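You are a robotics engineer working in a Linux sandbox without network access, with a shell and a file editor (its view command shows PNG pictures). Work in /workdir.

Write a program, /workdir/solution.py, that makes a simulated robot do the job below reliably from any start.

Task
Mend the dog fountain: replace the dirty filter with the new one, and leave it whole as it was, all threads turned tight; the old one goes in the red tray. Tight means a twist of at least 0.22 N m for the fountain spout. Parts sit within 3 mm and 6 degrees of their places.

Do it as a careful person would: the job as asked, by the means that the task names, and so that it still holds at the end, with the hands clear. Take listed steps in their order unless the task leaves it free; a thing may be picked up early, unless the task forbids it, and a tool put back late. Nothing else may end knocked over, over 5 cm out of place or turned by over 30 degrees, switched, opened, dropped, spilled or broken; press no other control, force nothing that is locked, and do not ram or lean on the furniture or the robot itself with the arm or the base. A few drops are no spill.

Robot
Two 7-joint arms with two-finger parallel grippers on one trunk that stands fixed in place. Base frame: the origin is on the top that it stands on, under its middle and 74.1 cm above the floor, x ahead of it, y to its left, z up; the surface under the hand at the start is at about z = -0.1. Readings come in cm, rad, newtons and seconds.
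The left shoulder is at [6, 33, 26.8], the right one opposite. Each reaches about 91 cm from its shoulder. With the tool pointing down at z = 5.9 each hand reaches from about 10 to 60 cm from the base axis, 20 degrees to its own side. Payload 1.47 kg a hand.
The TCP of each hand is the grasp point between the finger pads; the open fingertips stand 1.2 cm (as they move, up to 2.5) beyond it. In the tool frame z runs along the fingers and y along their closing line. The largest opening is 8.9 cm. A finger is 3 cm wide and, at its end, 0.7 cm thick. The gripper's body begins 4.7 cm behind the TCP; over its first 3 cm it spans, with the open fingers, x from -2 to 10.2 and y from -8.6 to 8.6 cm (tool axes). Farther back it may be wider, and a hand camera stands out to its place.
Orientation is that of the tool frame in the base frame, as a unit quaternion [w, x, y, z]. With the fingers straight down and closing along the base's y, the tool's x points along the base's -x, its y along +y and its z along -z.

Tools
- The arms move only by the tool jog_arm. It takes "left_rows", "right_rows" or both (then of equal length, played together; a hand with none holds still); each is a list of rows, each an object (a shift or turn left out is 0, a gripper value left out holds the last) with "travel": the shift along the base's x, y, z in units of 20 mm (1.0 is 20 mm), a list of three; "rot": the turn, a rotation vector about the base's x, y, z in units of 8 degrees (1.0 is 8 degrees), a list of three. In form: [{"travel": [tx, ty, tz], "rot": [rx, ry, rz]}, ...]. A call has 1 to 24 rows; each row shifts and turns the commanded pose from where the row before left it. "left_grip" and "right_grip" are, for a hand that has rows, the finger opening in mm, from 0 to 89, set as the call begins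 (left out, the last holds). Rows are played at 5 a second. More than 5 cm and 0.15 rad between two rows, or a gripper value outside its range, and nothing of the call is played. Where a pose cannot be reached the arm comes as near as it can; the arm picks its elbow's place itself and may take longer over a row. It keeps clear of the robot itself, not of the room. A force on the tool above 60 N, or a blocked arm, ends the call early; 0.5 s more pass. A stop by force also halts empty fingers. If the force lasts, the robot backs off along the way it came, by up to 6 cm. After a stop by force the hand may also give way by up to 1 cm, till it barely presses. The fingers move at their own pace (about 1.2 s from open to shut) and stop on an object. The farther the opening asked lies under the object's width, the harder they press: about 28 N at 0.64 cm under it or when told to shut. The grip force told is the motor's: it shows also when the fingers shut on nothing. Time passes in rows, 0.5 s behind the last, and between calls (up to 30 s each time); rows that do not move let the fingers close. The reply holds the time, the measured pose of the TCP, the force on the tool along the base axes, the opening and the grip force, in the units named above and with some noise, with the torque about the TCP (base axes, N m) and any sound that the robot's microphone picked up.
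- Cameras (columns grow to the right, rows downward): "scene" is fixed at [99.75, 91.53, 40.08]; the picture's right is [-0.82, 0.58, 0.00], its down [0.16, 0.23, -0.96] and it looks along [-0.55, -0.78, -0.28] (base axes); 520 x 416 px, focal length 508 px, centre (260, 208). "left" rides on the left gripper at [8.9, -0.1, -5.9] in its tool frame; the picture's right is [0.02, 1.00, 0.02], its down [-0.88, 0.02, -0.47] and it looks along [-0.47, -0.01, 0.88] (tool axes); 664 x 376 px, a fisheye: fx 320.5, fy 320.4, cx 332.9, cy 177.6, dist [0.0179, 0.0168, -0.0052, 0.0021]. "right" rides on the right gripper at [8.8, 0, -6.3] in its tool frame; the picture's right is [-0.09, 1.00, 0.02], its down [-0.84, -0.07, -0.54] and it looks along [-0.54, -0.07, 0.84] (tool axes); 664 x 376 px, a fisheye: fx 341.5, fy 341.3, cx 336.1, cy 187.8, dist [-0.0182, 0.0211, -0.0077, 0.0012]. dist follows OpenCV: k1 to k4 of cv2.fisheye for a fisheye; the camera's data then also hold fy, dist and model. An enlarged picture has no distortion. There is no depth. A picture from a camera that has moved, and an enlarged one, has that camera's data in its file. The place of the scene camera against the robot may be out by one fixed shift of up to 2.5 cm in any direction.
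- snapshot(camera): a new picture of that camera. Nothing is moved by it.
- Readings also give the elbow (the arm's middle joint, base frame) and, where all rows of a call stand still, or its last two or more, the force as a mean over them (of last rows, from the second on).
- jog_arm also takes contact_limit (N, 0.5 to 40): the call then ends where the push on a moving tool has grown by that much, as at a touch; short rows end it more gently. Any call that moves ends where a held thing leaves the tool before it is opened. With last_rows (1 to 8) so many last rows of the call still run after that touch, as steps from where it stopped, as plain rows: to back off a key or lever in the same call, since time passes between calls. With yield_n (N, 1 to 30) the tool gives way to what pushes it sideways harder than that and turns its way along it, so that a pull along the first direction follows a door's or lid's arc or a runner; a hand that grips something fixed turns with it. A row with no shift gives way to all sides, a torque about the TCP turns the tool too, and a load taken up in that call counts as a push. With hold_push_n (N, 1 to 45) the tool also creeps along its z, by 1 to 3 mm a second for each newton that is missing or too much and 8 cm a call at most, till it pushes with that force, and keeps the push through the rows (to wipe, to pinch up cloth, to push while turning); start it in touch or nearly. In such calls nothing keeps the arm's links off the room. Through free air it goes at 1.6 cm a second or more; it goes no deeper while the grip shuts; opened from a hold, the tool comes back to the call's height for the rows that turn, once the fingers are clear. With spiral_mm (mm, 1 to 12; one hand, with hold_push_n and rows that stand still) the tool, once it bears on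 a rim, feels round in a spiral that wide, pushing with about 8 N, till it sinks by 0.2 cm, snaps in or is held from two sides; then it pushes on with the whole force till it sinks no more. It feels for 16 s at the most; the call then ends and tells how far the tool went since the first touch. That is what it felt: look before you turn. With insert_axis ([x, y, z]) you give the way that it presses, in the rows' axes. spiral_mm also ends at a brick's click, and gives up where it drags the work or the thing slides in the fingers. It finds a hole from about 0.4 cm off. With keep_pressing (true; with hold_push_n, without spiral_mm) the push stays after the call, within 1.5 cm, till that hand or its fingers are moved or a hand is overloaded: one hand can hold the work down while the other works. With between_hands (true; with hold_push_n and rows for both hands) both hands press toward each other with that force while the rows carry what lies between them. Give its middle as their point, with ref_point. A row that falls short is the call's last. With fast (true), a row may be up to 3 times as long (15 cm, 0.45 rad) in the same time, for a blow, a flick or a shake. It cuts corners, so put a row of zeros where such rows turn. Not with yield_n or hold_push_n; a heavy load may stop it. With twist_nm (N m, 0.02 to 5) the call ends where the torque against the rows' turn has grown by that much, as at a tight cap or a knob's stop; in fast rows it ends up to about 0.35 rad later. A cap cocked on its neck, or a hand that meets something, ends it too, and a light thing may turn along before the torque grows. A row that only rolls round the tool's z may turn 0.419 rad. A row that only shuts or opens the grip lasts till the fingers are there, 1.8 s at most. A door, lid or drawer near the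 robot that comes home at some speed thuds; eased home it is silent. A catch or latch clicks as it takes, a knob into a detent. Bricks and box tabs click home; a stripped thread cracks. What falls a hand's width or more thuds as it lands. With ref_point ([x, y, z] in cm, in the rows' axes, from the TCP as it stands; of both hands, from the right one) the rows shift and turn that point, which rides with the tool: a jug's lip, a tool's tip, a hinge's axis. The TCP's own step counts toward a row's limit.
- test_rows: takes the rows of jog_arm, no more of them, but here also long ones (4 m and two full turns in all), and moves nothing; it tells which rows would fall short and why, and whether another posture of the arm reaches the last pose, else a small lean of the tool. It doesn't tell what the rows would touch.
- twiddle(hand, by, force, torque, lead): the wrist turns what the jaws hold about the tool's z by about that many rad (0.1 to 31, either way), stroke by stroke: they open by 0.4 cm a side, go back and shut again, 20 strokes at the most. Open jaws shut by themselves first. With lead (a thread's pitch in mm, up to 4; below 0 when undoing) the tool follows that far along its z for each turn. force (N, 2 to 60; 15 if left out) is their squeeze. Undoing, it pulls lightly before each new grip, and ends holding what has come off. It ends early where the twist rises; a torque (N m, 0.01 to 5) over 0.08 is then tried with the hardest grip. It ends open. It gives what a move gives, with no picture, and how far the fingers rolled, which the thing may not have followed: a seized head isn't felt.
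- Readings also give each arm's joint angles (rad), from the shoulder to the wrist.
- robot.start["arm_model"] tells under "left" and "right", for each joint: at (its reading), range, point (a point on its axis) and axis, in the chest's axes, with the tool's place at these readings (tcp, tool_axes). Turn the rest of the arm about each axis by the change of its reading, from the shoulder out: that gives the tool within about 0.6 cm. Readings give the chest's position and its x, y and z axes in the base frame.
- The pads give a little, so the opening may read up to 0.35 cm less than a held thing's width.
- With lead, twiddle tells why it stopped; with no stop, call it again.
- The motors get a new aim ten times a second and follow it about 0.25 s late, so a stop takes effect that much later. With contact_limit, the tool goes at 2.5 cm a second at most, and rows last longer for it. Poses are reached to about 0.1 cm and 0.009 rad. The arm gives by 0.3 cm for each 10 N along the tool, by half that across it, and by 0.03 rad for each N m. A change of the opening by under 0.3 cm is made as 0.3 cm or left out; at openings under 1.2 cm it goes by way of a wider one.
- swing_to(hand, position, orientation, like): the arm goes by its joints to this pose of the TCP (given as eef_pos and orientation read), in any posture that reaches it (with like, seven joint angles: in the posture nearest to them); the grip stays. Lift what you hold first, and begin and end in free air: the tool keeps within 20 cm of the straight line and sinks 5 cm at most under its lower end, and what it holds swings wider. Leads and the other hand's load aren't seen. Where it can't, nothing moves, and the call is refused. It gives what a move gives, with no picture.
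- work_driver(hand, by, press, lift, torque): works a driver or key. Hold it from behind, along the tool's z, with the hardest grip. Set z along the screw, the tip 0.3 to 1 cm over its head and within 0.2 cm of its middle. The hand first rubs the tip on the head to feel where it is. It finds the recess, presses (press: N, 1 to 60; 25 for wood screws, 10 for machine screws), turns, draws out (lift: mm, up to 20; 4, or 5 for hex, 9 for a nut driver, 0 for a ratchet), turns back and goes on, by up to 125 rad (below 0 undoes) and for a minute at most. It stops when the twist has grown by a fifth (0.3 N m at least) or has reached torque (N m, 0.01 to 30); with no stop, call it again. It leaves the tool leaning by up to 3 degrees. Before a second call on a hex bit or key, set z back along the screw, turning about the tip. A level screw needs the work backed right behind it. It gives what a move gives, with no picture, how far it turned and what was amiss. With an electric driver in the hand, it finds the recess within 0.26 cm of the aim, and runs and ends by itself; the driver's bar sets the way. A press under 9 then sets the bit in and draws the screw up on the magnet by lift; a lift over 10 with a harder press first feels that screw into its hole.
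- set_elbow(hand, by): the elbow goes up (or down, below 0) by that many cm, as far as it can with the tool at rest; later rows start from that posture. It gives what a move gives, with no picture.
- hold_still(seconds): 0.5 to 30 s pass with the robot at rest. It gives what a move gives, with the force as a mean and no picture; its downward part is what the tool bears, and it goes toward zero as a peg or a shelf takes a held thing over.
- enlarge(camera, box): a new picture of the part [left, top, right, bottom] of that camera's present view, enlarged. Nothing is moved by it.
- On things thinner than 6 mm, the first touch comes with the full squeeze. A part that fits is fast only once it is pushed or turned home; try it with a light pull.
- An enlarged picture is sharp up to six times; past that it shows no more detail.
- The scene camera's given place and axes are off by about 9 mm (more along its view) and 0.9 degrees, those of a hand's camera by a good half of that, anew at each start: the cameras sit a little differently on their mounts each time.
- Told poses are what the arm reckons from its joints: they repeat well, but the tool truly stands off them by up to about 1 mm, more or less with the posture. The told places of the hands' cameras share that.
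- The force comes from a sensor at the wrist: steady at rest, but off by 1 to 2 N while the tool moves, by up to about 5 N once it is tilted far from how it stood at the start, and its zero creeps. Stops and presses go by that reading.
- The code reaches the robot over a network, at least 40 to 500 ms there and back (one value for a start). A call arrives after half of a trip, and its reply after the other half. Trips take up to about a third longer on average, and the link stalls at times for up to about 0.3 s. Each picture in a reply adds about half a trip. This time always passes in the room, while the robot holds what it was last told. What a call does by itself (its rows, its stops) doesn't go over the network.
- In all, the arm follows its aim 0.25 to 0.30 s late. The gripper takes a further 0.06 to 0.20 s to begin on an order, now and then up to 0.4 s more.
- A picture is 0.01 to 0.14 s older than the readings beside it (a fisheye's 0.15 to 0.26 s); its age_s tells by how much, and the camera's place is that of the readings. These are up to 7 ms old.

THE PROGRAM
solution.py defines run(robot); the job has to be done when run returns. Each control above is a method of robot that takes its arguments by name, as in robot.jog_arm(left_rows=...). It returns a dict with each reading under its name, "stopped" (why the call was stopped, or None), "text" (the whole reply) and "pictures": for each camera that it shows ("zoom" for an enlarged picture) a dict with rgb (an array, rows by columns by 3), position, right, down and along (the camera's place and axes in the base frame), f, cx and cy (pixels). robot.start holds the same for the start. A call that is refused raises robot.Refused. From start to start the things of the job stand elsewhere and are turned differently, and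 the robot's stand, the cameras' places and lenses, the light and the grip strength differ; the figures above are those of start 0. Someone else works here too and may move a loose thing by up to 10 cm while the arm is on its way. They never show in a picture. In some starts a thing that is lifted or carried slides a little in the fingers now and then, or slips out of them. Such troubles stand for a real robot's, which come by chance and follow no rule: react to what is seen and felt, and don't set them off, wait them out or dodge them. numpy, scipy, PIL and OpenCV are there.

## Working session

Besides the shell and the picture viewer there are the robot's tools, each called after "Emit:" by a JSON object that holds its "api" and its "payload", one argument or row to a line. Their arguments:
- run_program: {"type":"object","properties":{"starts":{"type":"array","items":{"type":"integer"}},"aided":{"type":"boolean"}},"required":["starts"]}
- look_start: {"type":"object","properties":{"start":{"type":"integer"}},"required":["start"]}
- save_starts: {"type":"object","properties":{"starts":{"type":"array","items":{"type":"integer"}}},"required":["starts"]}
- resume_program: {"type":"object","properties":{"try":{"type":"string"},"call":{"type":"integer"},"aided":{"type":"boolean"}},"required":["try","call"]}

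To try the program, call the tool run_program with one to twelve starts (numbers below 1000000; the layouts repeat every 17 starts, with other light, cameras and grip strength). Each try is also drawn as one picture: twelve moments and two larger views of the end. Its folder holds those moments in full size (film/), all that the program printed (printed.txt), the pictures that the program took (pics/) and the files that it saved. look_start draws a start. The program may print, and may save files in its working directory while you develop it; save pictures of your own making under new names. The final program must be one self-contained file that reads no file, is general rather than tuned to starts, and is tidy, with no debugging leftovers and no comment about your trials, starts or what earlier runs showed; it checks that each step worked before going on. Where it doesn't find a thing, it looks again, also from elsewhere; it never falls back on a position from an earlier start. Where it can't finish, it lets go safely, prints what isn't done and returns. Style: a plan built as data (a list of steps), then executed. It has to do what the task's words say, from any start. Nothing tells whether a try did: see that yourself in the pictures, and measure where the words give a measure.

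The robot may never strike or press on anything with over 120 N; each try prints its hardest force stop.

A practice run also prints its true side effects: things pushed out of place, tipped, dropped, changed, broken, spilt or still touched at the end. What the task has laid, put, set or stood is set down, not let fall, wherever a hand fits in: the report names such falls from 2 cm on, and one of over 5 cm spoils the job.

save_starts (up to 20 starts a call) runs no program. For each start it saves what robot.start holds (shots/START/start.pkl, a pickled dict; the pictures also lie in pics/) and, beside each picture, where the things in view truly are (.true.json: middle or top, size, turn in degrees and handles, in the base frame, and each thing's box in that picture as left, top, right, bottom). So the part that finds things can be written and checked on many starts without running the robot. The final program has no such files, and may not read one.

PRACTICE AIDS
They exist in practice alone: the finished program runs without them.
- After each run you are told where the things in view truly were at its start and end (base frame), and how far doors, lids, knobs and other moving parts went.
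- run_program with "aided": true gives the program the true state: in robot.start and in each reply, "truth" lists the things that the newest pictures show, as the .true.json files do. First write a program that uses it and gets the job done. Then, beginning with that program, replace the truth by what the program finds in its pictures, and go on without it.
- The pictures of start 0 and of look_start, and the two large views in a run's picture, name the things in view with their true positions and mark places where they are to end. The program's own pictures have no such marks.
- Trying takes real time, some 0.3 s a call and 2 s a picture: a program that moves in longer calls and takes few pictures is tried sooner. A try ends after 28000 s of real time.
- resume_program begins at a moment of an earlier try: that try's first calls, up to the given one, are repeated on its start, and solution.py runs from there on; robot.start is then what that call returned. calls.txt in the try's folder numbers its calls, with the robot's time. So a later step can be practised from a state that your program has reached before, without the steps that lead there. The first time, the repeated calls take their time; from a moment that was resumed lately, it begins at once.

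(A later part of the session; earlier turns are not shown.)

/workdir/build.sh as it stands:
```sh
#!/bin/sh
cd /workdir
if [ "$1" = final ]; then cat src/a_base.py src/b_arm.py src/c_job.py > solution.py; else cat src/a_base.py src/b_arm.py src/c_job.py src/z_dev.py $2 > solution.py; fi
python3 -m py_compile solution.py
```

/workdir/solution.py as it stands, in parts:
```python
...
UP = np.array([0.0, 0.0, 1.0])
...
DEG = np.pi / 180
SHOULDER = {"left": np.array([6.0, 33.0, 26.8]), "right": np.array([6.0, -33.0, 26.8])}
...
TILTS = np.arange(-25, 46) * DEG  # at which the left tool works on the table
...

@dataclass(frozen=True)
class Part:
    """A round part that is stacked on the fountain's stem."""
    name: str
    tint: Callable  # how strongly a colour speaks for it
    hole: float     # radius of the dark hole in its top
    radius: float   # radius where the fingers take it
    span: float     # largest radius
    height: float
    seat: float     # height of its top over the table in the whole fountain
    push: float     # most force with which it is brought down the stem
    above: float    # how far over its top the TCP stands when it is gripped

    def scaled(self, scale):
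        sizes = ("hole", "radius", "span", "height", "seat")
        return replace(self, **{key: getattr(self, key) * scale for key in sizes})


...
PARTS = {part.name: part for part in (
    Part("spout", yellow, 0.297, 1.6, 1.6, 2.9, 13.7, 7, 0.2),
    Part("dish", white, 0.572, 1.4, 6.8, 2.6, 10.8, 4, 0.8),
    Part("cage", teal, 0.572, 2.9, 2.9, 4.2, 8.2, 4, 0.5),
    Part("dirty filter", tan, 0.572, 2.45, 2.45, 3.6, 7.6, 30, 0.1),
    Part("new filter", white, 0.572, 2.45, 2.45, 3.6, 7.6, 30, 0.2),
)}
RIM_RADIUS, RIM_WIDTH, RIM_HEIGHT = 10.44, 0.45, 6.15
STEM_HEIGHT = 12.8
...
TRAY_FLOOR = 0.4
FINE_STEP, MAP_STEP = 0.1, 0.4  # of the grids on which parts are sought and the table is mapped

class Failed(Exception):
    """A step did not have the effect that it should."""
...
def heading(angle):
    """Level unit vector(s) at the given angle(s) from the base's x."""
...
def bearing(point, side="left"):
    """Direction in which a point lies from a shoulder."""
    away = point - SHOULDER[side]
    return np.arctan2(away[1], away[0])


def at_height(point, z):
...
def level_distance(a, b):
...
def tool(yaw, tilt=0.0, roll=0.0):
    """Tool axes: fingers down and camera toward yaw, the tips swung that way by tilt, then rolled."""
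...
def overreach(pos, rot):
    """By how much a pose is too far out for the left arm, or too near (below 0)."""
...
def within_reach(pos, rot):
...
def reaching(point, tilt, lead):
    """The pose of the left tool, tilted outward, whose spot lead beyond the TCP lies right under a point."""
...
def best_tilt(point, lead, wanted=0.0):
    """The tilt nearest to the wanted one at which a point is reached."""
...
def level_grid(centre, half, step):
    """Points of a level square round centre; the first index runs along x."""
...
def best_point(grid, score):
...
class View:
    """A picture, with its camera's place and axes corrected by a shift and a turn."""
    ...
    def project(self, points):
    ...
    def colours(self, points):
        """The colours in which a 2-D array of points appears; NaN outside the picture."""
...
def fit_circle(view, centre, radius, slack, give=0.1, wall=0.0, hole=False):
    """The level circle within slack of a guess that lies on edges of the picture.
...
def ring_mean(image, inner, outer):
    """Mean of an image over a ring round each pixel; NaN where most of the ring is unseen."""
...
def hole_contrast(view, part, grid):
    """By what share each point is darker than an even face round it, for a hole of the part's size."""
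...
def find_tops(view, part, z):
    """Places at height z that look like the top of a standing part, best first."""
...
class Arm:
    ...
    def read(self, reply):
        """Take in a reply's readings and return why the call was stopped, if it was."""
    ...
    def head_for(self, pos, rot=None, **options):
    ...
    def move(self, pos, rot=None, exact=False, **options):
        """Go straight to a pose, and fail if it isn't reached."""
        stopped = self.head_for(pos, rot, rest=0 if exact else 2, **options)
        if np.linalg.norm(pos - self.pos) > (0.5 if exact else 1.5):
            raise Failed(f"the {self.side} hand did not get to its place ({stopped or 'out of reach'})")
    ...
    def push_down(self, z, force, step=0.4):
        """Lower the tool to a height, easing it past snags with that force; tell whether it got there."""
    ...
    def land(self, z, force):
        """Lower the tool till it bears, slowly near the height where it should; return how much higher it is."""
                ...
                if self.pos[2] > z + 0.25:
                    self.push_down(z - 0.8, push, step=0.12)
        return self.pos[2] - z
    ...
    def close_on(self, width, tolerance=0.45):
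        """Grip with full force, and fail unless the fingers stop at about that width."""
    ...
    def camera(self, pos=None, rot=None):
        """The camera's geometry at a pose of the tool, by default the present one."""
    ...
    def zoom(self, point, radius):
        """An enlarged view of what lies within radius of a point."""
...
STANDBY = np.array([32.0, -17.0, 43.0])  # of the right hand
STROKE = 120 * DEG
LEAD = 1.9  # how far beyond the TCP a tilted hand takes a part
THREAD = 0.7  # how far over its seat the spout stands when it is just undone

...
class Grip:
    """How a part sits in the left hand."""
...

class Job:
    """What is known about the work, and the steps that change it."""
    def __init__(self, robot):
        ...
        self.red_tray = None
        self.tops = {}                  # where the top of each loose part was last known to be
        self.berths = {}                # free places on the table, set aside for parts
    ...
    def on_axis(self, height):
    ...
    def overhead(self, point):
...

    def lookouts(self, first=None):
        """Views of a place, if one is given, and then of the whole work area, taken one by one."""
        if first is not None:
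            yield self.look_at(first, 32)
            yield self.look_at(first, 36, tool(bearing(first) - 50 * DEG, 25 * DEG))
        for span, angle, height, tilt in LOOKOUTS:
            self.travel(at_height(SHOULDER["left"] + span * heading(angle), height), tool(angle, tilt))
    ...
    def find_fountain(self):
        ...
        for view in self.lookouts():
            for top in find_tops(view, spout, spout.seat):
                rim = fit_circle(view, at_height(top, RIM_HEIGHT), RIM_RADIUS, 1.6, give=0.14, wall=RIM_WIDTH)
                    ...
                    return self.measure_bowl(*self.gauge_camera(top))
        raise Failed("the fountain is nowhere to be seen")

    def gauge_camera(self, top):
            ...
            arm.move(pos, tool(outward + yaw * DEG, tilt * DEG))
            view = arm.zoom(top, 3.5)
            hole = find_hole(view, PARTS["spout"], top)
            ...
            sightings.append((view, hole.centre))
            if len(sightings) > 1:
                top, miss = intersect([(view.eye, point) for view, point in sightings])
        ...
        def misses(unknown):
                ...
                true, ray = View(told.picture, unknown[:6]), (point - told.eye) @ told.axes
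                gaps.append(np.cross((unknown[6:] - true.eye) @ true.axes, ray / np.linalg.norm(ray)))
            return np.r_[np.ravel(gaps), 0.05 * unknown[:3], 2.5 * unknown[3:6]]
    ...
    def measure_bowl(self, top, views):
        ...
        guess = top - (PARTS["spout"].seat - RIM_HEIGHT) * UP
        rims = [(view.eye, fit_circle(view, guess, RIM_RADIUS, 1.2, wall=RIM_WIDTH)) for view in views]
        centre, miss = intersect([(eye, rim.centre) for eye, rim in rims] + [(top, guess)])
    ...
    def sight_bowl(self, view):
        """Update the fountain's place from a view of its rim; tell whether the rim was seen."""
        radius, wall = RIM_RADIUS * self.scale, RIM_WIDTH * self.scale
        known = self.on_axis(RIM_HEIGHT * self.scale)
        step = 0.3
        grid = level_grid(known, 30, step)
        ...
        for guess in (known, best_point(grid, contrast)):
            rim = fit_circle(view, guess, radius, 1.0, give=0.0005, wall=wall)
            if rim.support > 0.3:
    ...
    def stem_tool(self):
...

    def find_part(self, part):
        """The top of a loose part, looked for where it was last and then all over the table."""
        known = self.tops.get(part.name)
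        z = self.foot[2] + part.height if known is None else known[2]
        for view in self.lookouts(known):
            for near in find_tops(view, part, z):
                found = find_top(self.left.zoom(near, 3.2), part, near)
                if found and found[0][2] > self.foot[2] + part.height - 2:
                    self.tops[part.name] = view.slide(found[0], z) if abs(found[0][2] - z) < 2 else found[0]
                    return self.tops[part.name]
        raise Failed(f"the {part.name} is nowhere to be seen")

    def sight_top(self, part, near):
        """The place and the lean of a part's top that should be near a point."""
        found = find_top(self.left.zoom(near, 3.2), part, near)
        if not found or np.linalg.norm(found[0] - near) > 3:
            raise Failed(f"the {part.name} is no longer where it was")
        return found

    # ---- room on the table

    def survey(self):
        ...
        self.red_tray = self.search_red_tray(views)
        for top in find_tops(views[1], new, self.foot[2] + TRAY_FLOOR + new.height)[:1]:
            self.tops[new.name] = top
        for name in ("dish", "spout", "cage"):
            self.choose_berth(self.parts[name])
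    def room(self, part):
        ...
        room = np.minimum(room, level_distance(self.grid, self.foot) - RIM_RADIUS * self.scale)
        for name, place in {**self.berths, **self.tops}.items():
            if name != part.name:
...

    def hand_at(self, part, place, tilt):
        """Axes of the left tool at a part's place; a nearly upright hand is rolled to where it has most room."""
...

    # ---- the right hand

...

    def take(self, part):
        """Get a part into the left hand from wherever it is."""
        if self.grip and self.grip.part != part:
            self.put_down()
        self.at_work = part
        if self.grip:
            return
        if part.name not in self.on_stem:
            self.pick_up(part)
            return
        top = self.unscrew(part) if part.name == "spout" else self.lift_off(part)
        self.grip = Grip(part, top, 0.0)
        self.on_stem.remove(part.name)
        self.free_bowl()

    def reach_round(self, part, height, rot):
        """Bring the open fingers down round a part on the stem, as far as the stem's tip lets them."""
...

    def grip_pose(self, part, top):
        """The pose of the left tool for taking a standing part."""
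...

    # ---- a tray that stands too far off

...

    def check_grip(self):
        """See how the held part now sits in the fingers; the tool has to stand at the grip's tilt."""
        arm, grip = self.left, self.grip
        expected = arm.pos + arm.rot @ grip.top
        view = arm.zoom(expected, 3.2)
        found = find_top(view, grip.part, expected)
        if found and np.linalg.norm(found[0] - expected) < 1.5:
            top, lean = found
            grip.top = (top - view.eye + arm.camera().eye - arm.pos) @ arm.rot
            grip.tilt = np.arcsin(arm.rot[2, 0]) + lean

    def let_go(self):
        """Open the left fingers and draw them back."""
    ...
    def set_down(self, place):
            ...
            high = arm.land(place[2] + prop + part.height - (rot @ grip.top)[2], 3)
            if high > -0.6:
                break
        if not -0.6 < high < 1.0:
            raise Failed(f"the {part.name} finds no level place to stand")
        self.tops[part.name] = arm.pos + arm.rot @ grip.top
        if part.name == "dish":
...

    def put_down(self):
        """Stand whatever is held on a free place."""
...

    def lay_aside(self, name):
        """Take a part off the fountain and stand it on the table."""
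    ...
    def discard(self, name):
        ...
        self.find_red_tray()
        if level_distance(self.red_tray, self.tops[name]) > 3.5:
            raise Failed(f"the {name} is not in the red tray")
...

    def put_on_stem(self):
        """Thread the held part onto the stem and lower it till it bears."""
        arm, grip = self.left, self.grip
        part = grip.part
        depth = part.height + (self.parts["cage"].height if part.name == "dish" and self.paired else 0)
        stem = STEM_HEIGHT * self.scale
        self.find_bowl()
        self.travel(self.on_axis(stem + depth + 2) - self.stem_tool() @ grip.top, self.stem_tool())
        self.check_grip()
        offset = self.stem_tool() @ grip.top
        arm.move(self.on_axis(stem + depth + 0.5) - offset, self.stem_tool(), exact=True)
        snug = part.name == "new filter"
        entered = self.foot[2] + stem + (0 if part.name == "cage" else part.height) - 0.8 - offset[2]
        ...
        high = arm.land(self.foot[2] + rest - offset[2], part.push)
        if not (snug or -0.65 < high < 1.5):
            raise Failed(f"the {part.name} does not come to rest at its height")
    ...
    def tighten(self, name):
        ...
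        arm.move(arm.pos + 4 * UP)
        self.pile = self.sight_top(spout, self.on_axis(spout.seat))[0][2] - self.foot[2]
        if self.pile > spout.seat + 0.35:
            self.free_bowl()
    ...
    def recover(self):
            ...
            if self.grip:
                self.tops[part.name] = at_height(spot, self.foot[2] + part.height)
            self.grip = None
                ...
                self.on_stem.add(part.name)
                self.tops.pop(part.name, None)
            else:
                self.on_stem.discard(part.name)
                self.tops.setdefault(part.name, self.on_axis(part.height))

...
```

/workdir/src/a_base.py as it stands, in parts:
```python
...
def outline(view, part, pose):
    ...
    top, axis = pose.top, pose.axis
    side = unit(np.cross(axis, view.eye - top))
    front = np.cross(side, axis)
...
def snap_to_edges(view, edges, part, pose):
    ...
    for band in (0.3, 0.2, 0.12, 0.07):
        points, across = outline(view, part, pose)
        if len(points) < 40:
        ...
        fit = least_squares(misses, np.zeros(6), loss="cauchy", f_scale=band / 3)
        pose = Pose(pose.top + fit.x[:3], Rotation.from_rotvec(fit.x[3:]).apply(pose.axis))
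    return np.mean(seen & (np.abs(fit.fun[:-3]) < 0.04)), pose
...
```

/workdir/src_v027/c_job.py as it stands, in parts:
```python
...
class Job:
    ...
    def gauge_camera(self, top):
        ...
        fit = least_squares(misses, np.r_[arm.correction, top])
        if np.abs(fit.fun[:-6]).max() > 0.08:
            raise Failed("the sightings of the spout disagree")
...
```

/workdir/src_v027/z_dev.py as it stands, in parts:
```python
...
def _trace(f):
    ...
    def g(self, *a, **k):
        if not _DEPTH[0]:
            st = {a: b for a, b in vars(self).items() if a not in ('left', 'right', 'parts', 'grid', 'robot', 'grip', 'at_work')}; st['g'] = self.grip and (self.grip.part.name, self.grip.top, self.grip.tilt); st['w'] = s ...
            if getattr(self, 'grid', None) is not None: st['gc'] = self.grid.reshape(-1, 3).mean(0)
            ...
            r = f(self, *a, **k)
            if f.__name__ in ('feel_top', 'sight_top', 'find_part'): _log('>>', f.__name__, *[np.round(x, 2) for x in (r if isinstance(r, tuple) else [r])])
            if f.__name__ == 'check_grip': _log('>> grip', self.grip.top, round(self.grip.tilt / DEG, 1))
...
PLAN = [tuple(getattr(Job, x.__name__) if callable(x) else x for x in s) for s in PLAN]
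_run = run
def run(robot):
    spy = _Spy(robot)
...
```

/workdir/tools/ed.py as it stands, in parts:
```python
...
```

```bash
cd /workdir && grep -n "^def \|^class " src/a_base.py | tr '\n' ' ' && sed -i 's/+200\*np.maximum(h,0)//; s/peaks(g,s,15,12)/peaks(g,s,40,12)/; s/e<1.5/e<2.2/' /tmp/t2.py && sed -i "s/row.append('%s%s(%3d,%2d)'%(.*/row.append('%s%s\/%d'%(' ' if vis else 'x',k[0] if len(k) else '-',len(P)))/" /tmp/t2.py && python3 /tmp/t2.py | paste - - 
```

```text
27:def yellow(red, green, blue): 31:def white(red, green, blue): 35:def teal(red, green, blue): 39:def tan(red, green, blue): 44:class Part: 80:class Failed(Exception): 86:def heading(angle): 91:def bearing(point, side="left"): 97:def unit(vectors): 101:def at_height(point, z): 105:def level_distance(a, b): 109:def tool(yaw, tilt=0.0, roll=0.0): 114:def overreach(pos, rot): 122:def within_reach(pos, rot): 126:def reaching(point, tilt, lead): 132:def best_tilt(point, lead, wanted=0.0): 140:def fingertip(width): 145:def level_grid(centre, half, step): 152:def best_point(grid, score): 156:def intersect(sightings): 167:class View: 200:class Rim: 206:def fit_rim(view, centre, radius, slack, give): 244:class Pose: 250:def outline(view, part, pose): 275:class Edges: 291:def snap_to_edges(view, edges, part, pose): 312:def fit_part(view, part, middle, axes, slack): 331:def ring_mean(image, inner, outer): 342:def peaks(grid, score, least, count): 348:def hole_contrast(view, part, grid): 357:def shades(view, grid): 363:def bare_ground(views, grid, foot, inner, outer): 378:def find_tray(view, z): cage rt0  90  0/3  0/7 x-/12  0/8  0/11	cage rt1 180  0/8 x-/3  6/10 x-/0  0/5
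cage rt2   0  0/6  0/4 x0/12  0/7  0/3	cage rt4  90  0/8  0/5  0/12 x-/4  0/6
cage rt5  19  0/2  0/3 x-/7  0/5  0/4	cage rt6  90  0/6  0/2  0/11 x-/0  0/4
cage rt7   0  0/3  0/1 x-/12  0/2  -/1	cage rt9   0  0/4 x-/0  0/6 x-/2  0/2
cage t11   0  0/3  0/4 x-/12  0/1  0/4	cage t16   0  0/5  0/2 x-/6  0/4  0/5
dirty rt0   0  0/4  0/6 x-/11  0/2  0/5	dirty rt1   0  0/12  -/9 x-/7  0/9  -/6
dirty rt2 180  0/12  0/8 x-/12  0/12 x-/12	dirty rt4  90  0/10  0/6 x-/10  0/7  8/11
dirty rt5 180  0/12  -/6 x-/12  0/12 x-/5	dirty rt6   0  0/7  0/5 x-/5 x-/0  0/9
dirty rt7 180  0/12  2/5 x-/5  0/8  1/7	dirty rt9 180  0/12  0/3 x-/6  0/2 x-/6
dirty t11   0  0/11  0/6 x-/9  0/9  -/12	dirty t16  62  0/12  1/12 x-/12  3/12  1/12
dish rt0   0  0/2  0/7 x-/12  0/10  0/9	dish rt1   0  0/7 x-/5  0/9 x-/6  0/2
dish rt2   0  0/10 x-/5  0/10  1/11  0/6	dish rt4   0  0/7  0/4 x-/12  0/6  0/8
dish rt5   0  0/3  0/3 x-/12  0/9  0/5	dish rt6   0  0/4  0/5 x-/6  0/6  0/7
dish rt7   0  0/9  0/4 x-/9  0/6  0/6	dish rt9   0  0/5  0/2 x-/3  0/4  0/5
dish t11   0  0/6  0/3 x-/9  0/6  -/4	dish t16   0  0/3  0/3 x-/12  0/5  0/4
new f rt0 180  0/12 x-/12  0/12 x-/12  0/12	new f rt2 180  0/11 x-/12  0/12 x-/12  0/12
new f rt4 180  0/12 x-/8  0/12 x-/12  0/12	new f rt5   0  0/11 x-/9  0/12 x-/12  0/8
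new f rt6   0  0/11 x-/6  0/11 x-/9  0/11	new f rt7   0  0/12 x-/12  0/8 x-/12  0/5
new f rt9  90  0/12 x-/8  1/12 x-/10  0/6	new f t11  90  1/12 x-/7  -/12 x-/12  0/12
new f t16 180  0/12 x-/8  0/11 x-/11  0/12	spout rt0   0  -/8  0/10 x-/2  0/6  3/7
spout rt1  90  2/12  2/9 x-/4  0/8  -/12	spout rt2 180  0/4  0/7 x-/8  0/8 x-/4
spout rt4   0  0/11 x-/12  0/7 x-/3  0/6	spout rt5 180  0/12  0/11  0/12  0/12  0/10
spout rt6  90  0/12 x-/7  0/7 x-/0  0/8	spout rt7 180  0/5  0/11  0/2 x-/8  0/6
spout rt9  90  0/11 x-/1  1/12 x-/2  0/9	spout t11  90  0/5  3/8  0/5 x-/9  2/10
spout t16 180  0/12  0/12  0/9  0/11  0/12	
```

```bash
cd /workdir && grep -h "Trying" runs/02[1-7]*/log.txt | sed 's/.*: //' | sed 's/[0-9.]\+/N/g' | sort | uniq -c | sort -rn | head -30; cat tools/mkzoom.py; python3 - <<'E'
import pickle,glob
s=pickle.load(open(glob.glob('/workdir/shots/*/start.pkl')[0],'rb'))
m=s['arm_model']['left']; print(m.keys() if isinstance(m,dict) else len(m))
print([j['range'] for j in m['joints']])
E
```

```text
     19 the left hand can't get to its place
     16 the tray is out of reach
      5 the cage finds no level place to stand
      3 the spout is nowhere to be seen
      2 the spout is no longer where it was
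      2 the part slipped out of the fingers
      1 the new filter is no longer where it was
      1 the left hand did not get to its place (out of reach)
      1 the cage is no longer where it was
# dataset of close-ups: (run, call, part, kind, guess, true top or None)
exec(open('/workdir/tools/dv.py').read())
TN={'spout':'fountain spout','dish':'drinking dish','cage':'filter cage'}
D=[]
for d in sorted(glob.glob('/workdir/runs/02[5-9]*')+glob.glob('/workdir/runs/03*')):
    R=Run(d); L=R.log.split('\n'); part=None
    for i,l in enumerate(L):
        if '== take ' in l: part=l.split('take ')[1]
        if '== check_grip' in l or '== sight_top' in l:
            n=int(L[i+1].split()[0]); j=i+2
            while not L[j].startswith('>>'): j+=1
            m=re.search(r'\[(.*)\]',L[j])
            if not m: continue
            g=np.array(m.group(1).split(),float); p,r=R.pose(n)
            kind='grip' if 'check' in l else 'sight'; nm=part if kind=='grip' else l.split('sight_top ')[1]
            e=p+r@g if kind=='grip' else g
            v=R.view(n); pic={k:x for k,x in v.picture.items() if k!='rgb'}
            D.append(dict(run=d[-3:],n=n,part=nm,kind=kind,e=e,scale=R.scale,corr=R.corr,pic=pic,file=R.file(n),p=p,r=r,T=R.truth(n).get(TN.get(nm,nm))))
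pickle.dump(D,open('/tmp/zoom.pkl','wb')); print(len(D))
dict_keys(['at', 'range', 'point', 'axis', 'slides', 'tcp', 'tool_axes'])Traceback (most recent call last):
  File "<stdin>", line 4, in <module>
KeyError: 'joints'
```

```bash
cd /workdir && python3 -c "
import pickle,glob
print(pickle.load(open(glob.glob('/workdir/shots/*/start.pkl')[0],'rb'))['arm_model']['left']['range'])" && cat > /tmp/e.py <<'E'
exec(open('/workdir/tools/ed.py').read())
# ---- base
sub(A,'''    above: float       # how far over its top the TCP stands when it is gripped
''','''    above: float       # how far over its top the TCP stands when it is gripped
    topple: int        # greatest lean in degrees in which it is sought; a filter is the same either way up
''')
sub(A,'13.7, 7, 0.2)','13.7, 7, 0.2, 180)'); sub(A,'10.8, 4, 0.8)','10.8, 4, 0.8, 30)'); sub(A,'8.2, 4, 0.5)','8.2, 4, 0.5, 180)'); sub(A,'30, 0.1)','30, 0.1, 90)'); sub(A,'30, 0.2)','30, 0.2, 90)')
between(A,'@dataclass\nclass Pose:','    side = unit','''@dataclass
class Pose:
    """Where a part's top is and which way it faces."""
    part: Part
    top: np.ndarray
    axis: np.ndarray

    @property
    def middle(self):
        return self.top - self.axis * self.part.height / 2


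def outline(view, pose):
    """Points on those edges of a part that a view shows, and the ways across these edges in the picture."""
    part, top, axis = pose.part, pose.top, pose.axis
''')
sub(A,'def snap_to_edges(view, edges, part, pose):','def snap_to_edges(view, edges, pose):')
sub(A,'points, across = outline(view, part, pose)','points, across = outline(view, pose)')
sub(A,'pose = Pose(pose.top + fit.x[:3],','pose = Pose(pose.part, pose.top + fit.x[:3],')
between(A,'def fit_part(','def ring_mean','''def fit_part(view, guesses):
    """The pose, near one of the guesses, in which an enlarged view shows a part; or None."""
    step, sight = 0.15, guesses[0].middle - view.eye
    ticks = np.arange(-SLACK, SLACK + step / 2, step)
    shifts = np.stack(np.meshgrid(ticks, ticks, np.linspace(-0.12, 0.12, 5)), -1).reshape(-1, 3)
    shifts = shifts @ [*view.axes.T[:2], sight]
    edges = Edges(view, 0.6 * step * view.picture["f"] / np.linalg.norm(sight))
    trials = []
    for pose in guesses:
        points, across = outline(view, pose)
        if len(points) >= 40:
            score = np.tanh(edges.strength(view.project(points + shifts[:, None]), across) / 0.4).mean(axis=1)
            trials.append((score.max(), replace(pose, top=pose.top + shifts[score.argmax()])))
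    edges = Edges(view, 1.5)
    fits = [snap_to_edges(view, edges, pose) for _, pose in sorted(trials, key=itemgetter(0))[-6:]]
    return max([(0.55, None), *fits], key=itemgetter(0))[1]


def attitudes(part, middle):
    """The poses in which a loose part may have come to rest round a point."""
    axes = [np.cos(lean) * UP + np.sin(lean) * heading(yaw)
            for lean in np.arange(0, part.topple + 1, 30) * DEG
            for yaw in np.linspace(0, 2 * np.pi, 1 + int(30 * np.sin(lean) ** 2), endpoint=False)]
    return [Pose(part, middle + axis * part.height / 2, axis) for axis in axes]


''')
sub(A,'FINE_STEP, MAP_STEP =','SLACK = 2.4  # how far from its expected place a part is sought in an enlarged view\nFINE_STEP, MAP_STEP =')
between(A,'def peaks(','def hole_contrast','')
sub(A,'def shades(view, grid):','''def find_spots(view, part, z):
    """The likeliest places at height z for a part's middle, by its colour, its size and its hole; best first."""
    grid = level_grid(at_height(view.eye, z), 45, FINE_STEP)
    tint = part.tint(*np.moveaxis(view.colours(grid), -1, 0))
    edge = part.span + 0.2 * part.height
    body = ring_mean(tint, 0, 0.9 * part.span / FINE_STEP) - ring_mean(tint, edge / FINE_STEP, (edge + 1) / FINE_STEP)
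    score = np.nan_to_num(body) * (1 + np.clip(10 * hole_contrast(view, part, grid + part.height / 2 * UP), 0, 2))
    peaks = (score == ndimage.maximum_filter(score, 41)) & (score > 40)
    return grid[peaks][np.argsort(-score[peaks])[:4]]


def shades(view, grid):''')
# ---- arm
sub(B,'''        if np.linalg.norm(pos - self.pos) > (0.5 if exact else 1.5):''','''        if not stopped and np.linalg.norm(pos - self.pos) > 0.5:  # rows go on from the last aim, which a press offsets
            stopped = self.head_for(pos, rot, rest=2, **options)
        if np.linalg.norm(pos - self.pos) > (0.5 if exact else 1.5):''')
sub(B,'self.push_down(z - 0.8, push, step=0.12)','self.push_down(z - 1.6, push, step=0.12)')
s=open(B).read().rstrip('\n')+'''

    def sight(self, *guesses):
        """The pose in which the camera sees a part, near one of the guesses; or None."""
        return fit_part(self.zoom(guesses[0].middle, guesses[0].part.radius + SLACK), guesses)
'''
open(B,'w').write(s)
# ---- job
between(C,'@dataclass\nclass Grip:','class Job:','''class Grip(Pose):
    """The pose of the part in the left hand, in tool axes."""

    @property
    def tilt(self):
        """The tool's tilt at which the part stands upright."""
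        return np.arctan2(self.axis[0], -self.axis[2])

    @property
    def upright(self):
        return -self.axis[2] > np.cos(55 * DEG)


''')
sub(C,'''        self.tops = {}                  # where the top of each loose part was last known to be''','''        self.places = {}                # where the middle of each loose part was last known to be''')
sub(C,'''            yield self.look_at(first, 32)
            yield self.look_at(first, 36, tool(bearing(first) - 50 * DEG, 25 * DEG))
''','''            yield self.look_at(first, 38)
            yield self.look_down_at(first)
''')
sub(C,'''    def lookouts(self, first=None):''','''    def look_down_at(self, point):
        return self.look_at(point, 40, tool(bearing(point) - 50 * DEG, 25 * DEG))

    def lookouts(self, first=None):''')
between(C,'            for top in find_tops(view, spout','        raise Failed("the fountain is nowhere','''            for middle in find_spots(view, spout, spout.seat - spout.height / 2):
                if fit_rim(view, at_height(middle, RIM_HEIGHT), RIM_RADIUS, 1.6, 0.14).support > 0.45:
                    return self.measure_bowl(*self.gauge_camera(at_height(middle, spout.seat)))
''')
between(C,'            view = arm.zoom(top, 3.5)','            if len(sightings) > 1','''            view = arm.zoom(top, 4)
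            pose = fit_part(view, [Pose(PARTS["spout"], top, UP)])
            if pose is None:
                raise Failed("the spout is no longer where it was seen")
            sightings.append((view, pose.top))
''')
sub(C,'ray / np.linalg.norm(ray)))','unit(ray)))')
sub(C,'fit_circle(view, guess, RIM_RADIUS, 1.2, wall=RIM_WIDTH)','fit_rim(view, guess, RIM_RADIUS, 1.2, 0.1)')
sub(C,'''        radius, wall = RIM_RADIUS * self.scale, RIM_WIDTH * self.scale
        known = self.on_axis(RIM_HEIGHT * self.scale)
''','''        known, radius = self.on_axis(RIM_HEIGHT * self.scale), RIM_RADIUS * self.scale
''')
sub(C,'fit_circle(view, guess, radius, 1.0, give=0.0005, wall=wall)','fit_rim(view, guess, radius, 1.0, 0.0005)')
between(C,'    def find_part(self, part):','    # ---- room on the table','''    def find_part(self, part):
        """The pose of a loose part, looked for where it was last and then all over the table."""
        known = self.places.get(part.name)
        others = [place for name, place in self.places.items() if name != part.name]
        for view in self.lookouts(known):
            for near in find_spots(view, part, self.foot[2] + part.height / 2 if known is None else known[2]):
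                if any(level_distance(near, place) < 2 for place in others):
                    continue
                pose = self.left.sight(*attitudes(part, near))
                if pose and (known is None or np.linalg.norm(pose.middle - known) > SLACK):
                    self.look_down_at(pose.middle)  # a printed picture of the part would not stand this second look
                    pose = self.left.sight(pose)
                if pose:
                    self.places[part.name] = pose.middle
                    return pose
        raise Failed(f"the {part.name} is nowhere to be seen")

''')
sub(C,'''        for top in find_tops(views[1], new, self.foot[2] + TRAY_FLOOR + new.height)[:1]:
            self.tops[new.name] = top
''','''        for middle in find_spots(views[1], new, self.foot[2] + TRAY_FLOOR + new.height / 2)[:1]:
            self.places[new.name] = middle
''')
sub(C,'{**self.berths, **self.tops}','{**self.berths, **self.places}')
between(C,'    def hand_at(self, part, place, tilt):','    # ---- the right hand','''    def choose_lane(self, part):
        """A free place for a part, and tool axes in which the hand can lie nearly flat beside it."""
        room, span = self.room(part), level_distance(self.grid, SHOULDER["left"])
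        outward = bearing(self.grid)
        choices = []
        for yaws in (outward - FLAT, outward + FLAT):
            score = np.minimum(room, 9) - 0.02 * np.abs(span - 45) - 100 * ((span < 30) | (span > 62))
            for back, need in ((8, 9), (16, 6), (24, 4)):
                cells = (self.grid - back * heading(yaws) - self.grid[0, 0])[..., :2] / MAP_STEP
                score += 0.5 * np.minimum(ndimage.map_coordinates(room, np.moveaxis(cells, -1, 0), order=0), need)
            choices.append((score.max(), best_point(self.grid, score), tool(yaws.flat[score.argmax()], FLAT)))
        return max(choices, key=itemgetter(0))[1:]

    def roomiest(self, part, place, tilt, rolls, costs):
        """The left tool's axes at a part's place, in the roll at which the hand has most room for its cost."""
        room, finger = self.room(part), part.radius + 1.5
        corners = np.array([(9, 0, 0), (3, 7, 0), (3, -7, 0), (0, finger, 0), (0, -finger, 0)])
        choices = [tool(bearing(place), tilt, roll) for roll in rolls]
        spare = [[room.flat[level_distance(self.grid, spot).argmin()] for spot in place + corners @ axes.T]
                 for axes in choices]
        return choices[np.argmax(np.minimum(spare, (4, 0, 0, 2, 2)).sum(axis=1) - costs)]

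    def hand_at(self, part, place, tilt):
        """The left tool's axes at a standing part's place; only a nearly upright hand is rolled."""
        if not -10 * DEG < tilt < 3 * DEG or (self.grip and abs(self.grip.tilt) > 3 * DEG):
            return tool(bearing(place), tilt)
        rolls = np.arange(-135, 136, 15) * DEG
        return self.roomiest(part, place, tilt, rolls, np.abs(rolls))

''')
sub(A,'''    """Direction in which a point lies from a shoulder."""
    away = point - SHOULDER[side]
    return np.arctan2(away[1], away[0])''','''    """Direction(s) in which point(s) lie from a shoulder."""
    away = point - SHOULDER[side]
    return np.arctan2(away[..., 1], away[..., 0])''')
sub(C,'STROKE = 120 * DEG\n','STROKE = 120 * DEG\nFLAT = 68 * DEG  # tilt of the hand that turns a fallen part over, and its yaw off the arm\'s line\n')
between(C,'    def take(self, part):','    def reach_round','''    def take(self, part):
        """Get a part upright into the left hand from wherever it is."""
        for _ in range(6):
            if self.grip and self.grip.part is part and self.grip.upright:
                return
            self.put_down()
            self.at_work = part
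            if part.name in self.on_stem:
                self.grip = Grip(part, self.unscrew(part) if part.name == "spout" else self.lift_off(part), -UP)
                self.on_stem.remove(part.name)
                self.free_bowl()
            else:
                self.pick_up(part)
        raise Failed(f"the {part.name} can't be stood upright")

''')
between(C,'    def grip_pose(self, part, top):','    # ---- a tray that stands too far off','''    def grip_pose(self, pose):
        """The pose of the left tool for taking a loose part; a lying one is best taken with its top to the camera."""
        part = pose.part
        if abs(pose.axis[2]) > 0.7:
            point = pose.middle + (part.height / 2 + part.above) * UP
            tilt = best_tilt(point, LEAD)
            return reaching(point, tilt, LEAD)[0], self.hand_at(part, point, tilt)
        point = pose.middle + 1.3 * UP
        rolls = np.arctan2(pose.axis[1], pose.axis[0]) - bearing(point) + np.array([0, 90, -90, 180]) * DEG
        rolls = np.clip((rolls + np.pi) % (2 * np.pi) - np.pi, -165 * DEG, 165 * DEG)
        return point, self.roomiest(part, point, best_tilt(point, 0), rolls, (0, 6, 6, 10))

    def pick_up(self, part):
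        """Take a loose part, sighting it anew on the way down."""
        arm = self.left
        pose = self.find_part(part)
        lack = overreach(*reaching(pose.top, TILTS[-1], LEAD - 0.3))
        if lack > 0:
            self.draw_tray(pose.top, lack + 1.3)
            pose = self.find_part(part)
        pos, rot = self.grip_pose(pose)
        self.travel(within_reach(pos + 7 * UP, rot), rot, opening=2 * part.radius + 2.2)
        pose = arm.sight(pose)
        if pose is None:
            raise Failed(f"the {part.name} is no longer where it was")
        pos, rot = self.grip_pose(pose)
        arm.move(pos, rot, exact=True, step=0.5, contact_limit=5)
        arm.close_on(part.height if abs(pose.axis @ rot[:, 1]) > 0.8 else 2 * part.radius)
        self.grip = Grip(part, (pose.top - arm.pos) @ arm.rot, pose.axis @ arm.rot)
        del self.places[part.name]
        if part.name == "dish" and pose.top[2] < self.foot[2] + part.height + 2:
            self.paired = False
        arm.move(within_reach(arm.pos + 4 * UP, rot))

''')
between(C,'    def check_grip(self):','    def let_go','''    def check_grip(self):
        """See how the held part now sits in the fingers."""
        arm, grip = self.left, self.grip
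        expected = Pose(grip.part, arm.pos + arm.rot @ grip.top, arm.rot @ grip.axis)
        view = arm.zoom(expected.middle, grip.part.radius + SLACK)
        pose = fit_part(view, [expected])
        if pose:
            self.grip = Grip(grip.part, (pose.top - view.eye + arm.camera().eye - arm.pos) @ arm.rot, pose.axis @ arm.rot)

''')
sub(C,'''            if high > -0.6:
                break
        if not -0.6 < high < 1.0:''','''            if high > -1.3:
                break
        if not -1.3 < high < 1.0:''')
sub(C,'self.tops[part.name] = arm.pos + arm.rot @ grip.top','self.places[part.name] = arm.pos + arm.rot @ grip.middle')
between(C,'    def put_down(self):','    def lay_aside','''    def ease_down(self):
        """Lower whatever is held till it touches, and let it go."""
        arm, grip = self.left, self.grip
        if grip:
            arm.push_down(self.foot[2], 3, step=0.15)
            self.places[grip.part.name] = arm.pos + arm.rot @ grip.middle
            self.let_go()

    def put_down(self):
        """Put whatever is held on a free place; what isn't upright comes to rest a quarter turn farther on."""
        grip = self.grip
        if grip and grip.upright:
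            self.choose_berth(grip.part)
            self.set_down(self.berths[grip.part.name])
        elif grip:
            place, rot = self.choose_lane(grip.part)
            pos = place + 7 * UP - rot @ grip.middle
            self.travel(self.overhead(pos), rot)
            self.left.move(pos, step=0.5, contact_limit=5)
            self.ease_down()

''')
sub(C,'level_distance(self.red_tray, self.tops[name])','level_distance(self.red_tray, self.places[name])')
between(C,'    def put_on_stem(self):','        snug = part.name == "new filter"','''    def put_on_stem(self):
        """Thread the held part onto the stem and lower it till it bears."""
        arm, part = self.left, self.grip.part
        depth = part.height + (self.parts["cage"].height if part.name == "dish" and self.paired else 0)
        stem = STEM_HEIGHT * self.scale
        self.find_bowl()
        self.travel(self.on_axis(stem + depth + 2) - self.stem_tool() @ self.grip.top, self.stem_tool())
        self.check_grip()
        offset = self.stem_tool() @ self.grip.top
        arm.move(self.on_axis(stem + depth + 0.5) - offset, self.stem_tool(), exact=True)
''')
sub(C,'-0.65 < high < 1.5','-1.3 < high < 1.5')
between(C,'        arm, grip = self.left, self.grip\n        part = grip.part\n        props','            if high > -1.3','''        arm, part = self.left, self.grip.part
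        props = [self.parts["cage"].height, 0.0] if part.name == "dish" else [0.0]
        top = place + (part.height + props[0]) * UP
        rot = self.hand_at(part, top, best_tilt(top, LEAD, self.grip.tilt))
        self.travel(within_reach(top + 6 * UP - rot @ self.grip.top, rot), rot)
        self.check_grip()
        for prop in props:
            high = arm.land(place[2] + prop + part.height - (rot @ self.grip.top)[2], 3)
''')
sub(C,'self.places[part.name] = arm.pos + arm.rot @ grip.middle','self.places[part.name] = arm.pos + arm.rot @ self.grip.middle')
sub(C,'''        self.pile = self.sight_top(spout, self.on_axis(spout.seat))[0][2] - self.foot[2]
''','''        pose = arm.sight(Pose(spout, self.on_axis(spout.seat), UP))
        if pose is None:
            raise Failed("the spout is not seen on the stem")
        self.pile = pose.top[2] - self.foot[2]
''')
sub(C,'self.tops[part.name] = at_height(spot, self.foot[2] + part.height)','self.places[part.name] = at_height(spot, self.foot[2] + part.height / 2)')
sub(C,'self.tops.pop(','self.places.pop('); sub(C,'self.tops.setdefault(part.name, self.on_axis(part.height))','self.places.setdefault(part.name, self.on_axis(part.height / 2))')
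sub(Z,"self.grip.top, self.grip.tilt); st['w']","self.grip.top, self.grip.axis); st['w']")
sub(Z,"if f.__name__ in ('feel_top', 'sight_top', 'find_part'): _log('>>', f.__name__, *[np.round(x, 2) for x in (r if isinstance(r, tuple) else [r])])","if f.__name__ in ('feel_top', 'choose_lane'): _log('>>', f.__name__, np.round(r[0] if isinstance(r, tuple) else r, 2))")
sub(Z,'self.tops','self.places')
sub(Z,'_run = run\n','''_fit, _snap, _SUP = fit_part, snap_to_edges, []
def snap_to_edges(*a):
    r = _snap(*a); _SUP.append(r[0]); return r
def fit_part(view, guesses):
    _SUP.clear(); r = _fit(view, guesses); _log('>> fit', guesses[0].part.name, len(guesses), 'guess', guesses[0].middle, 'sup %.2f' % max(_SUP + [0]), *([r.middle, r.axis] if r else ['NONE'])); return r
_run = run
''')
E
python3 /tmp/e.py && ./build.sh && grep -n "tops\b\|find_top\|sight_top\|fit_circle" solution.py; cat > /tmp/t3.py <<'E'
exec(open('/workdir/tools/dv.py').read())
import time,collections
D=pickle.load(open('/tmp/zoom.pkl','rb'))
_snap=snap_to_edges; S=[]
def snap_to_edges(*a):
    r=_snap(*a); S.append(r[0]); return r
rng=np.random.default_rng(0); O=collections.defaultdict(list); t0=time.time()
for d in D:
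    v=View({**d['pic'],'rgb':np.array(Image.open(d['file']).convert('RGB'))},d['corr']); part=PARTS[d['part']].scaled(d['scale'])
    S.clear(); p=fit_part(v,[Pose(part,d['e']+rng.uniform(-.6,.6,3),UP)])
    if p is None: print('NONE',d['run'],d['n'],d['part'],d['kind'],S); continue
    e=(p.top-d['e'])@d['r']; a=np.degrees((p.axis-UP)@d['r'])
    O[d['part'],d['kind']].append([*e,*a[:2],max(S)])
    if np.abs(e).max()>0.35 or np.abs(a).max()>4: print(d['run'],d['n'],d['part'],d['kind'],e,a,'%.2f'%max(S),'tilt',round(np.degrees(np.arcsin(d['r'][2,0]))))
for k,x in sorted(O.items()): x=np.array(x); print(k,len(x),np.median(x,0),x.std(0),x[:,-1].min().round(2))
print((time.time()-t0)/len(D))
E
python3 /tmp/t3.py
```

```text
[[-3.05433, 3.05433], [-2.02458, 2.05949], [-3.05433, 3.05433], [-0.05236, 3.15905], [-3.05433, 3.05433], [-1.65806, 3.10669], [-3.05433, 3.05433]]
1269:                extra = {a: str(b)[:150] for a, b in r.items() if b and not a.startswith(('left', 'right', 'chest', 'stopped in', 'stops so')) and a not in ('text', 'truth', 'pictures', 'time')}
116 141 dirty filter grip [ 0.09  0.   -0.06] [12.89 -0.27 -1.3 ] 0.96 tilt -12
118 119 cage grip [-0.14  0.03 -0.58] [-1.33  0.35  0.02] 0.98 tilt 0
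118 126 cage grip [-0.05  0.05 -0.64] [0.16 0.14 0.  ] 0.99 tilt 0
118 134 cage grip [-0.06  0.03 -1.2 ] [-0.07  0.21  0.  ] 0.99 tilt 0
118 142 cage grip [-0.55  0.08 -1.03] [-0.96  0.14  0.01] 0.55 tilt 0
118 149 cage grip [-0.01  0.09 -1.69] [2.29 0.35 0.05] 0.82 tilt 0
118 156 cage grip [ 0.09  0.07 -1.95] [0.53 0.05 0.  ] 1.00 tilt 0
120 171 dirty filter grip [ 0.01  0.03 -0.02] [ 6.7   1.71 -0.3 ] 0.93 tilt -6
122 152 dirty filter grip [ 0.08  0.04 -0.05] [ 4.33 -2.31 -0.15] 0.92 tilt -4
126 146 dirty filter grip [-0.04 -0.01 -0.09] [ 7.33  6.69 -0.72] 0.98 tilt -6
132 207 dish sight [ 0.39  0.02 -0.31] [-0.13 -0.17  0.  ] 0.89 tilt 0
('cage', 'grip') 25 [ 0.04  0.   -0.03  0.43  0.14  0.99] [0.14 0.04 0.56 0.89 0.21 0.11] 0.55
('cage', 'sight') 19 [ 0.01  0.   -0.01  0.52  0.19  1.  ] [0.04 0.   0.03 0.2  0.25 0.01] 0.98
('dirty filter', 'grip') 32 [ 0.06  0.01 -0.03  0.67 -0.14  0.93] [0.13 0.03 0.09 2.67 1.32 0.07] 0.7
('dish', 'grip') 50 [ 0.05 -0.   -0.05  0.18 -0.05  0.89] [0.08 0.03 0.06 0.35 0.33 0.03] 0.76
('dish', 'sight') 44 [-0.01 -0.    0.01 -0.1   0.01  0.91] [0.07 0.01 0.06 0.18 0.12 0.04] 0.78
('new filter', 'grip') 26 [ 0.04  0.01 -0.02 -0.09  0.21  0.95] [0.04 0.04 0.04 0.93 0.53 0.04] 0.84
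('new filter', 'sight') 55 [ 0.07 -0.   -0.07  0.4  -0.04  1.  ] [0.05 0.01 0.05 0.55 0.16 0.  ] 0.98
('spout', 'grip') 47 [-0.02  0.    0.02  0.18 -0.07  0.94] [0.05 0.02 0.06 0.34 0.31 0.02] 0.91
('spout', 'sight') 60 [-0.02 -0.    0.03  0.25 -0.02  0.99] [0.03 0.   0.04 0.19 0.18 0.02] 0.93
0.15330862266391349
```

```bash
cd /workdir && cat > /tmp/t4.py <<'E'
exec(open('/workdir/tools/dv.py').read())
_snap=snap_to_edges; S=[]
def snap_to_edges(*a):
    r=_snap(*a); S.append(r[0]); return r
sp=PARTS['spout']
for d in sorted(glob.glob('/workdir/runs/02[6-8]*')):
    R=Run(d); zs=[n for n in R.shots if R.R[n-1][0]=='enlarge'][:7]; first=[n for n in R.shots if n<zs[0]][-1]
    v=View(R.view(first).picture,np.zeros(6)); top=None
    for k,m in enumerate(find_spots(v,sp,sp.seat-sp.height/2)):
        if fit_rim(v,at_height(m,RIM_HEIGHT),RIM_RADIUS,1.6,0.14).support>0.45: top=at_height(m,sp.seat); break
    if top is None: print(d,'no fountain'); continue
    t0=top; sightings=[]; S.clear()
    for n in zs:
        view=View(R.view(n).picture,np.zeros(6)); p=fit_part(view,[Pose(sp,top,UP)])
        if p is None: print(d,n,'NONE',S); break
        if not sightings: e0=((p.top-top)@view.axes)
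        sightings.append((view,p.top))
        if len(sightings)>1: top,_=intersect([(a.eye,b) for a,b in sightings])
    else:
        def misses(u):
            g=[]
            for told,point in sightings:
                true,ray=View(told.picture,u[:6]),(point-told.eye)@told.axes
                g.append(np.cross((u[6:]-true.eye)@true.axes,unit(ray)))
            return np.r_[np.ravel(g),0.05*u[:3],2.5*u[3:6]]
        f=least_squares(misses,np.r_[np.zeros(6),top])
        pic=sightings[4][0].picture; a,b=View(pic,f.x[:6]),View(pic,R.corr); q=np.array([0,4.5,10]); q2=np.array([0,0,30])
        print(d[-3:],k,'first',e0,'sup %.2f'%min(S),'res %.3f'%np.abs(f.fun[:-6]).max(),'near',a.eye+a.axes@q-b.eye-b.axes@q,'far',a.eye+a.axes@q2-b.eye-b.axes@q2)
E
python3 /tmp/t4.py
```

```text
104 0 first [-0.18 -0.15  1.63] sup 0.96 res 0.036 near [-0.  0. -0.] far [-0.  0. -0.]
105 0 first [ 0.18 -0.24  0.02] sup 0.94 res 0.019 near [ 0.  0. -0.] far [ 0. -0. -0.]
106 0 first [-0.01 -0.02 -1.32] sup 0.94 res 0.021 near [ 0. -0. -0.] far [ 0.  0. -0.]
107 0 first [-0.01 -0.11 -0.16] sup 0.96 res 0.016 near [-0.  0. -0.] far [-0. -0. -0.]
108 0 first [ 0.15  0.17 -2.71] sup 0.96 res 0.037 near [-0.  0. -0.] far [-0. -0. -0.]
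109 0 first [ 0.33 -1.39  4.69] sup 0.94 res 0.029 near [-0. -0. -0.] far [ 0.  0. -0.]
110 0 first [ 0.39 -0.27  3.11] sup 0.97 res 0.012 near [-0.  0. -0.] far [-0. -0. -0.]
111 0 first [-0.22  0.27 -2.53] sup 0.94 res 0.022 near [ 0. -0.  0.] far [-0.  0.  0.]
112 0 first [-0.03 -0.17  2.21] sup 0.97 res 0.035 near [-0.  0. -0.] far [-0.  0. -0.]
113 0 first [-0.18 -0.52  2.46] sup 0.97 res 0.023 near [-0.  0. -0.] far [-0. -0. -0.]
114 0 first [-0.5   0.34 -2.47] sup 0.94 res 0.015 near [ 0.  0. -0.] far [0. 0. 0.]
115 0 first [ 0.23 -0.73  3.23] sup 0.96 res 0.021 near [-0.    0.   -0.01] far [-0.   -0.   -0.01]
116 0 first [ 0.21 -0.18  2.89] sup 0.96 res 0.037 near [-0.  0. -0.] far [-0.  0. -0.]
117 0 first [ 0.33 -0.06  2.4 ] sup 0.96 res 0.045 near [ 0. -0.  0.] far [-0.  0.  0.]
118 0 first [ 0.14 -0.04 -0.21] sup 0.95 res 0.052 near [ 0. -0. -0.] far [ 0.  0. -0.]
119 0 first [-0.25 -0.6   3.18] sup 0.98 res 0.019 near [-0.  0. -0.] far [ 0. -0. -0.]
120 0 first [ 0.2  -0.01 -3.28] sup 0.93 res 0.012 near [-0.    0.   -0.01] far [-0.    0.   -0.01]
121 0 first [-0.   -0.07  2.01] sup 0.97 res 0.028 near [-0.  0. -0.] far [ 0.  0. -0.]
122 0 first [-0.09 -0.1   1.03] sup 0.95 res 0.023 near [-0.  0. -0.] far [-0. -0. -0.]
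125 0 first [-0.19  0.24 -1.76] sup 0.95 res 0.012 near [0. 0. 0.] far [0. 0. 0.]
126 0 first [ 0.14 -0.56  3.79] sup 0.97 res 0.009 near [ 0. -0.  0.] far [-0.  0.  0.]
128 0 first [-0.35  0.38 -3.45] sup 0.94 res 0.046 near [-0.  0. -0.] far [-0.    0.   -0.01]
130 0 first [-0.08 -0.28  1.73] sup 0.96 res 0.022 near [-0.  0. -0.] far [-0.  0. -0.]
132 0 first [-0.08 -0.83  3.5 ] sup 0.97 res 0.021 near [-0.  0. -0.] far [-0.  0. -0.]
rt0 0 first [-0.07 -0.3   2.54] sup 0.96 res 0.032 near [-0.  0. -0.] far [-0. -0. -0.]
rt1 0 first [ 0.01  0.19 -2.53] sup 0.95 res 0.011 near [ 0. -0.  0.] far [0. 0. 0.]
t11 0 first [ 0.19 -0.35  1.88] sup 0.95 res 0.018 near [0. 0. 0.] far [-0.  0.  0.]
t16 0 first [ 0.04 -0.19  0.75] sup 0.95 res 0.016 near [-0.  0. -0.] far [-0.  0. -0.]
rt2 0 first [ 0.06 -0.09  1.58] sup 0.98 res 0.021 near [-0.  0. -0.] far [-0.  0. -0.]
rt4 0 first [-0.08  0.08 -0.68] sup 0.95 res 0.029 near [-0.  0. -0.] far [-0.  0. -0.]
rt5 0 first [ 0.17  0.2  -1.26] sup 0.92 res 0.020 near [-0.  0.  0.] far [-0.  0.  0.]
rt6 0 first [-0.24  0.32 -3.14] sup 0.97 res 0.019 near [-0.  0. -0.] far [-0. -0. -0.]
rt7 0 first [ 0.12 -0.11  2.28] sup 0.96 res 0.013 near [-0.  0. -0.] far [-0. -0. -0.]
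rt9 0 first [-0.27  0.15 -2.03] sup 0.96 res 0.010 near [ 0. -0.  0.] far [-0.  0.  0.]
```

```bash
cd /workdir && cat > /tmp/e.py <<'E'
exec(open('/workdir/tools/ed.py').read())
sub(A,'np.linspace(-0.12, 0.12, 5)','np.linspace(-0.18, 0.18, 7)')
sub(C,'.max() > 0.08:','.max() > 0.12:')
E
python3 /tmp/e.py; cat > exp/e15.py <<'E'

_travel = Job.travel; _DROPS = {}
def _t2(self, pos, rot, **o):
    arm = self.left
    if self.grip and self.grip.upright and level_distance(pos, arm.pos) > 8:
        if not _DROPS:
            rng = _DROPS['rng'] = np.random.default_rng(int(abs(self.foot[0]) * 1000) + SEED)
            _DROPS['todo'] = [('spout', int(rng.random() < 0.3)), [('cage', 0), ('cage', 1), ('dirty filter', 0), ('new filter', 1), ('dish', 0), ('dish', 1)][rng.choice(6, p=[.2, .2, .2, .2, .1, .1])]]
        key = (self.grip.part.name, int(level_distance(arm.pos, self.foot) > 3))
        if key in _DROPS['todo']:
            _DROPS['todo'].remove(key)
            arm.move(within_reach(self.overhead(arm.pos), arm.rot))
            way = at_height(pos, arm.pos[2]) - arm.pos
            arm.move(within_reach(arm.pos + _DROPS['rng'].uniform(0.1, 0.6) * way, arm.rot))
            _log('>> DROP', key, arm.pos); _b.print('DROP', key)
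            arm.jog(unit(way) * 6, step=2, opening=arm.width + 0.6, rest=4); arm.jog(opening=0, rest=4)
    return _travel(self, pos, rot, **o)
Job.travel = _t2; SEED = 0
E
./build.sh dev exp/e15.py; cat tools/lg.sh tools/around.sh
```

```text
#!/bin/sh
# lg.sh run from to : log lines of calls from..to
awk -v a=$2 -v b=$3 '/^[0-9]+ /{n=$1} n>=a&&n<=b' /workdir/runs/$1/log.txt | sed "s/np.float64//g; s/array//g; s/{'stopped': .stopped in \(row [0-9]*\) (left hand): \(.\{22\}\).*/STOP \1 \2/; s/'contact_limit': /c/; s/'left_grip': /g/; s/ Mz [-0-9.]*//; s/, / /g" | if [ -z "$4" ]; then sed 's/ q \[[^]]*\]//'; else cat; fi | cut -c1-170
#!/bin/sh
# around.sh run before after [k]: log round the k-th "Trying"
n=$(awk -v k=${4:-1} '/^[0-9]+ /{n=$1} />> Try/{c++; if(c==k){print n; exit}}' /workdir/runs/$1/log.txt); /workdir/tools/lg.sh $1 $((n-$2)) $((n+$3)) $5 | cut -c1-140
```

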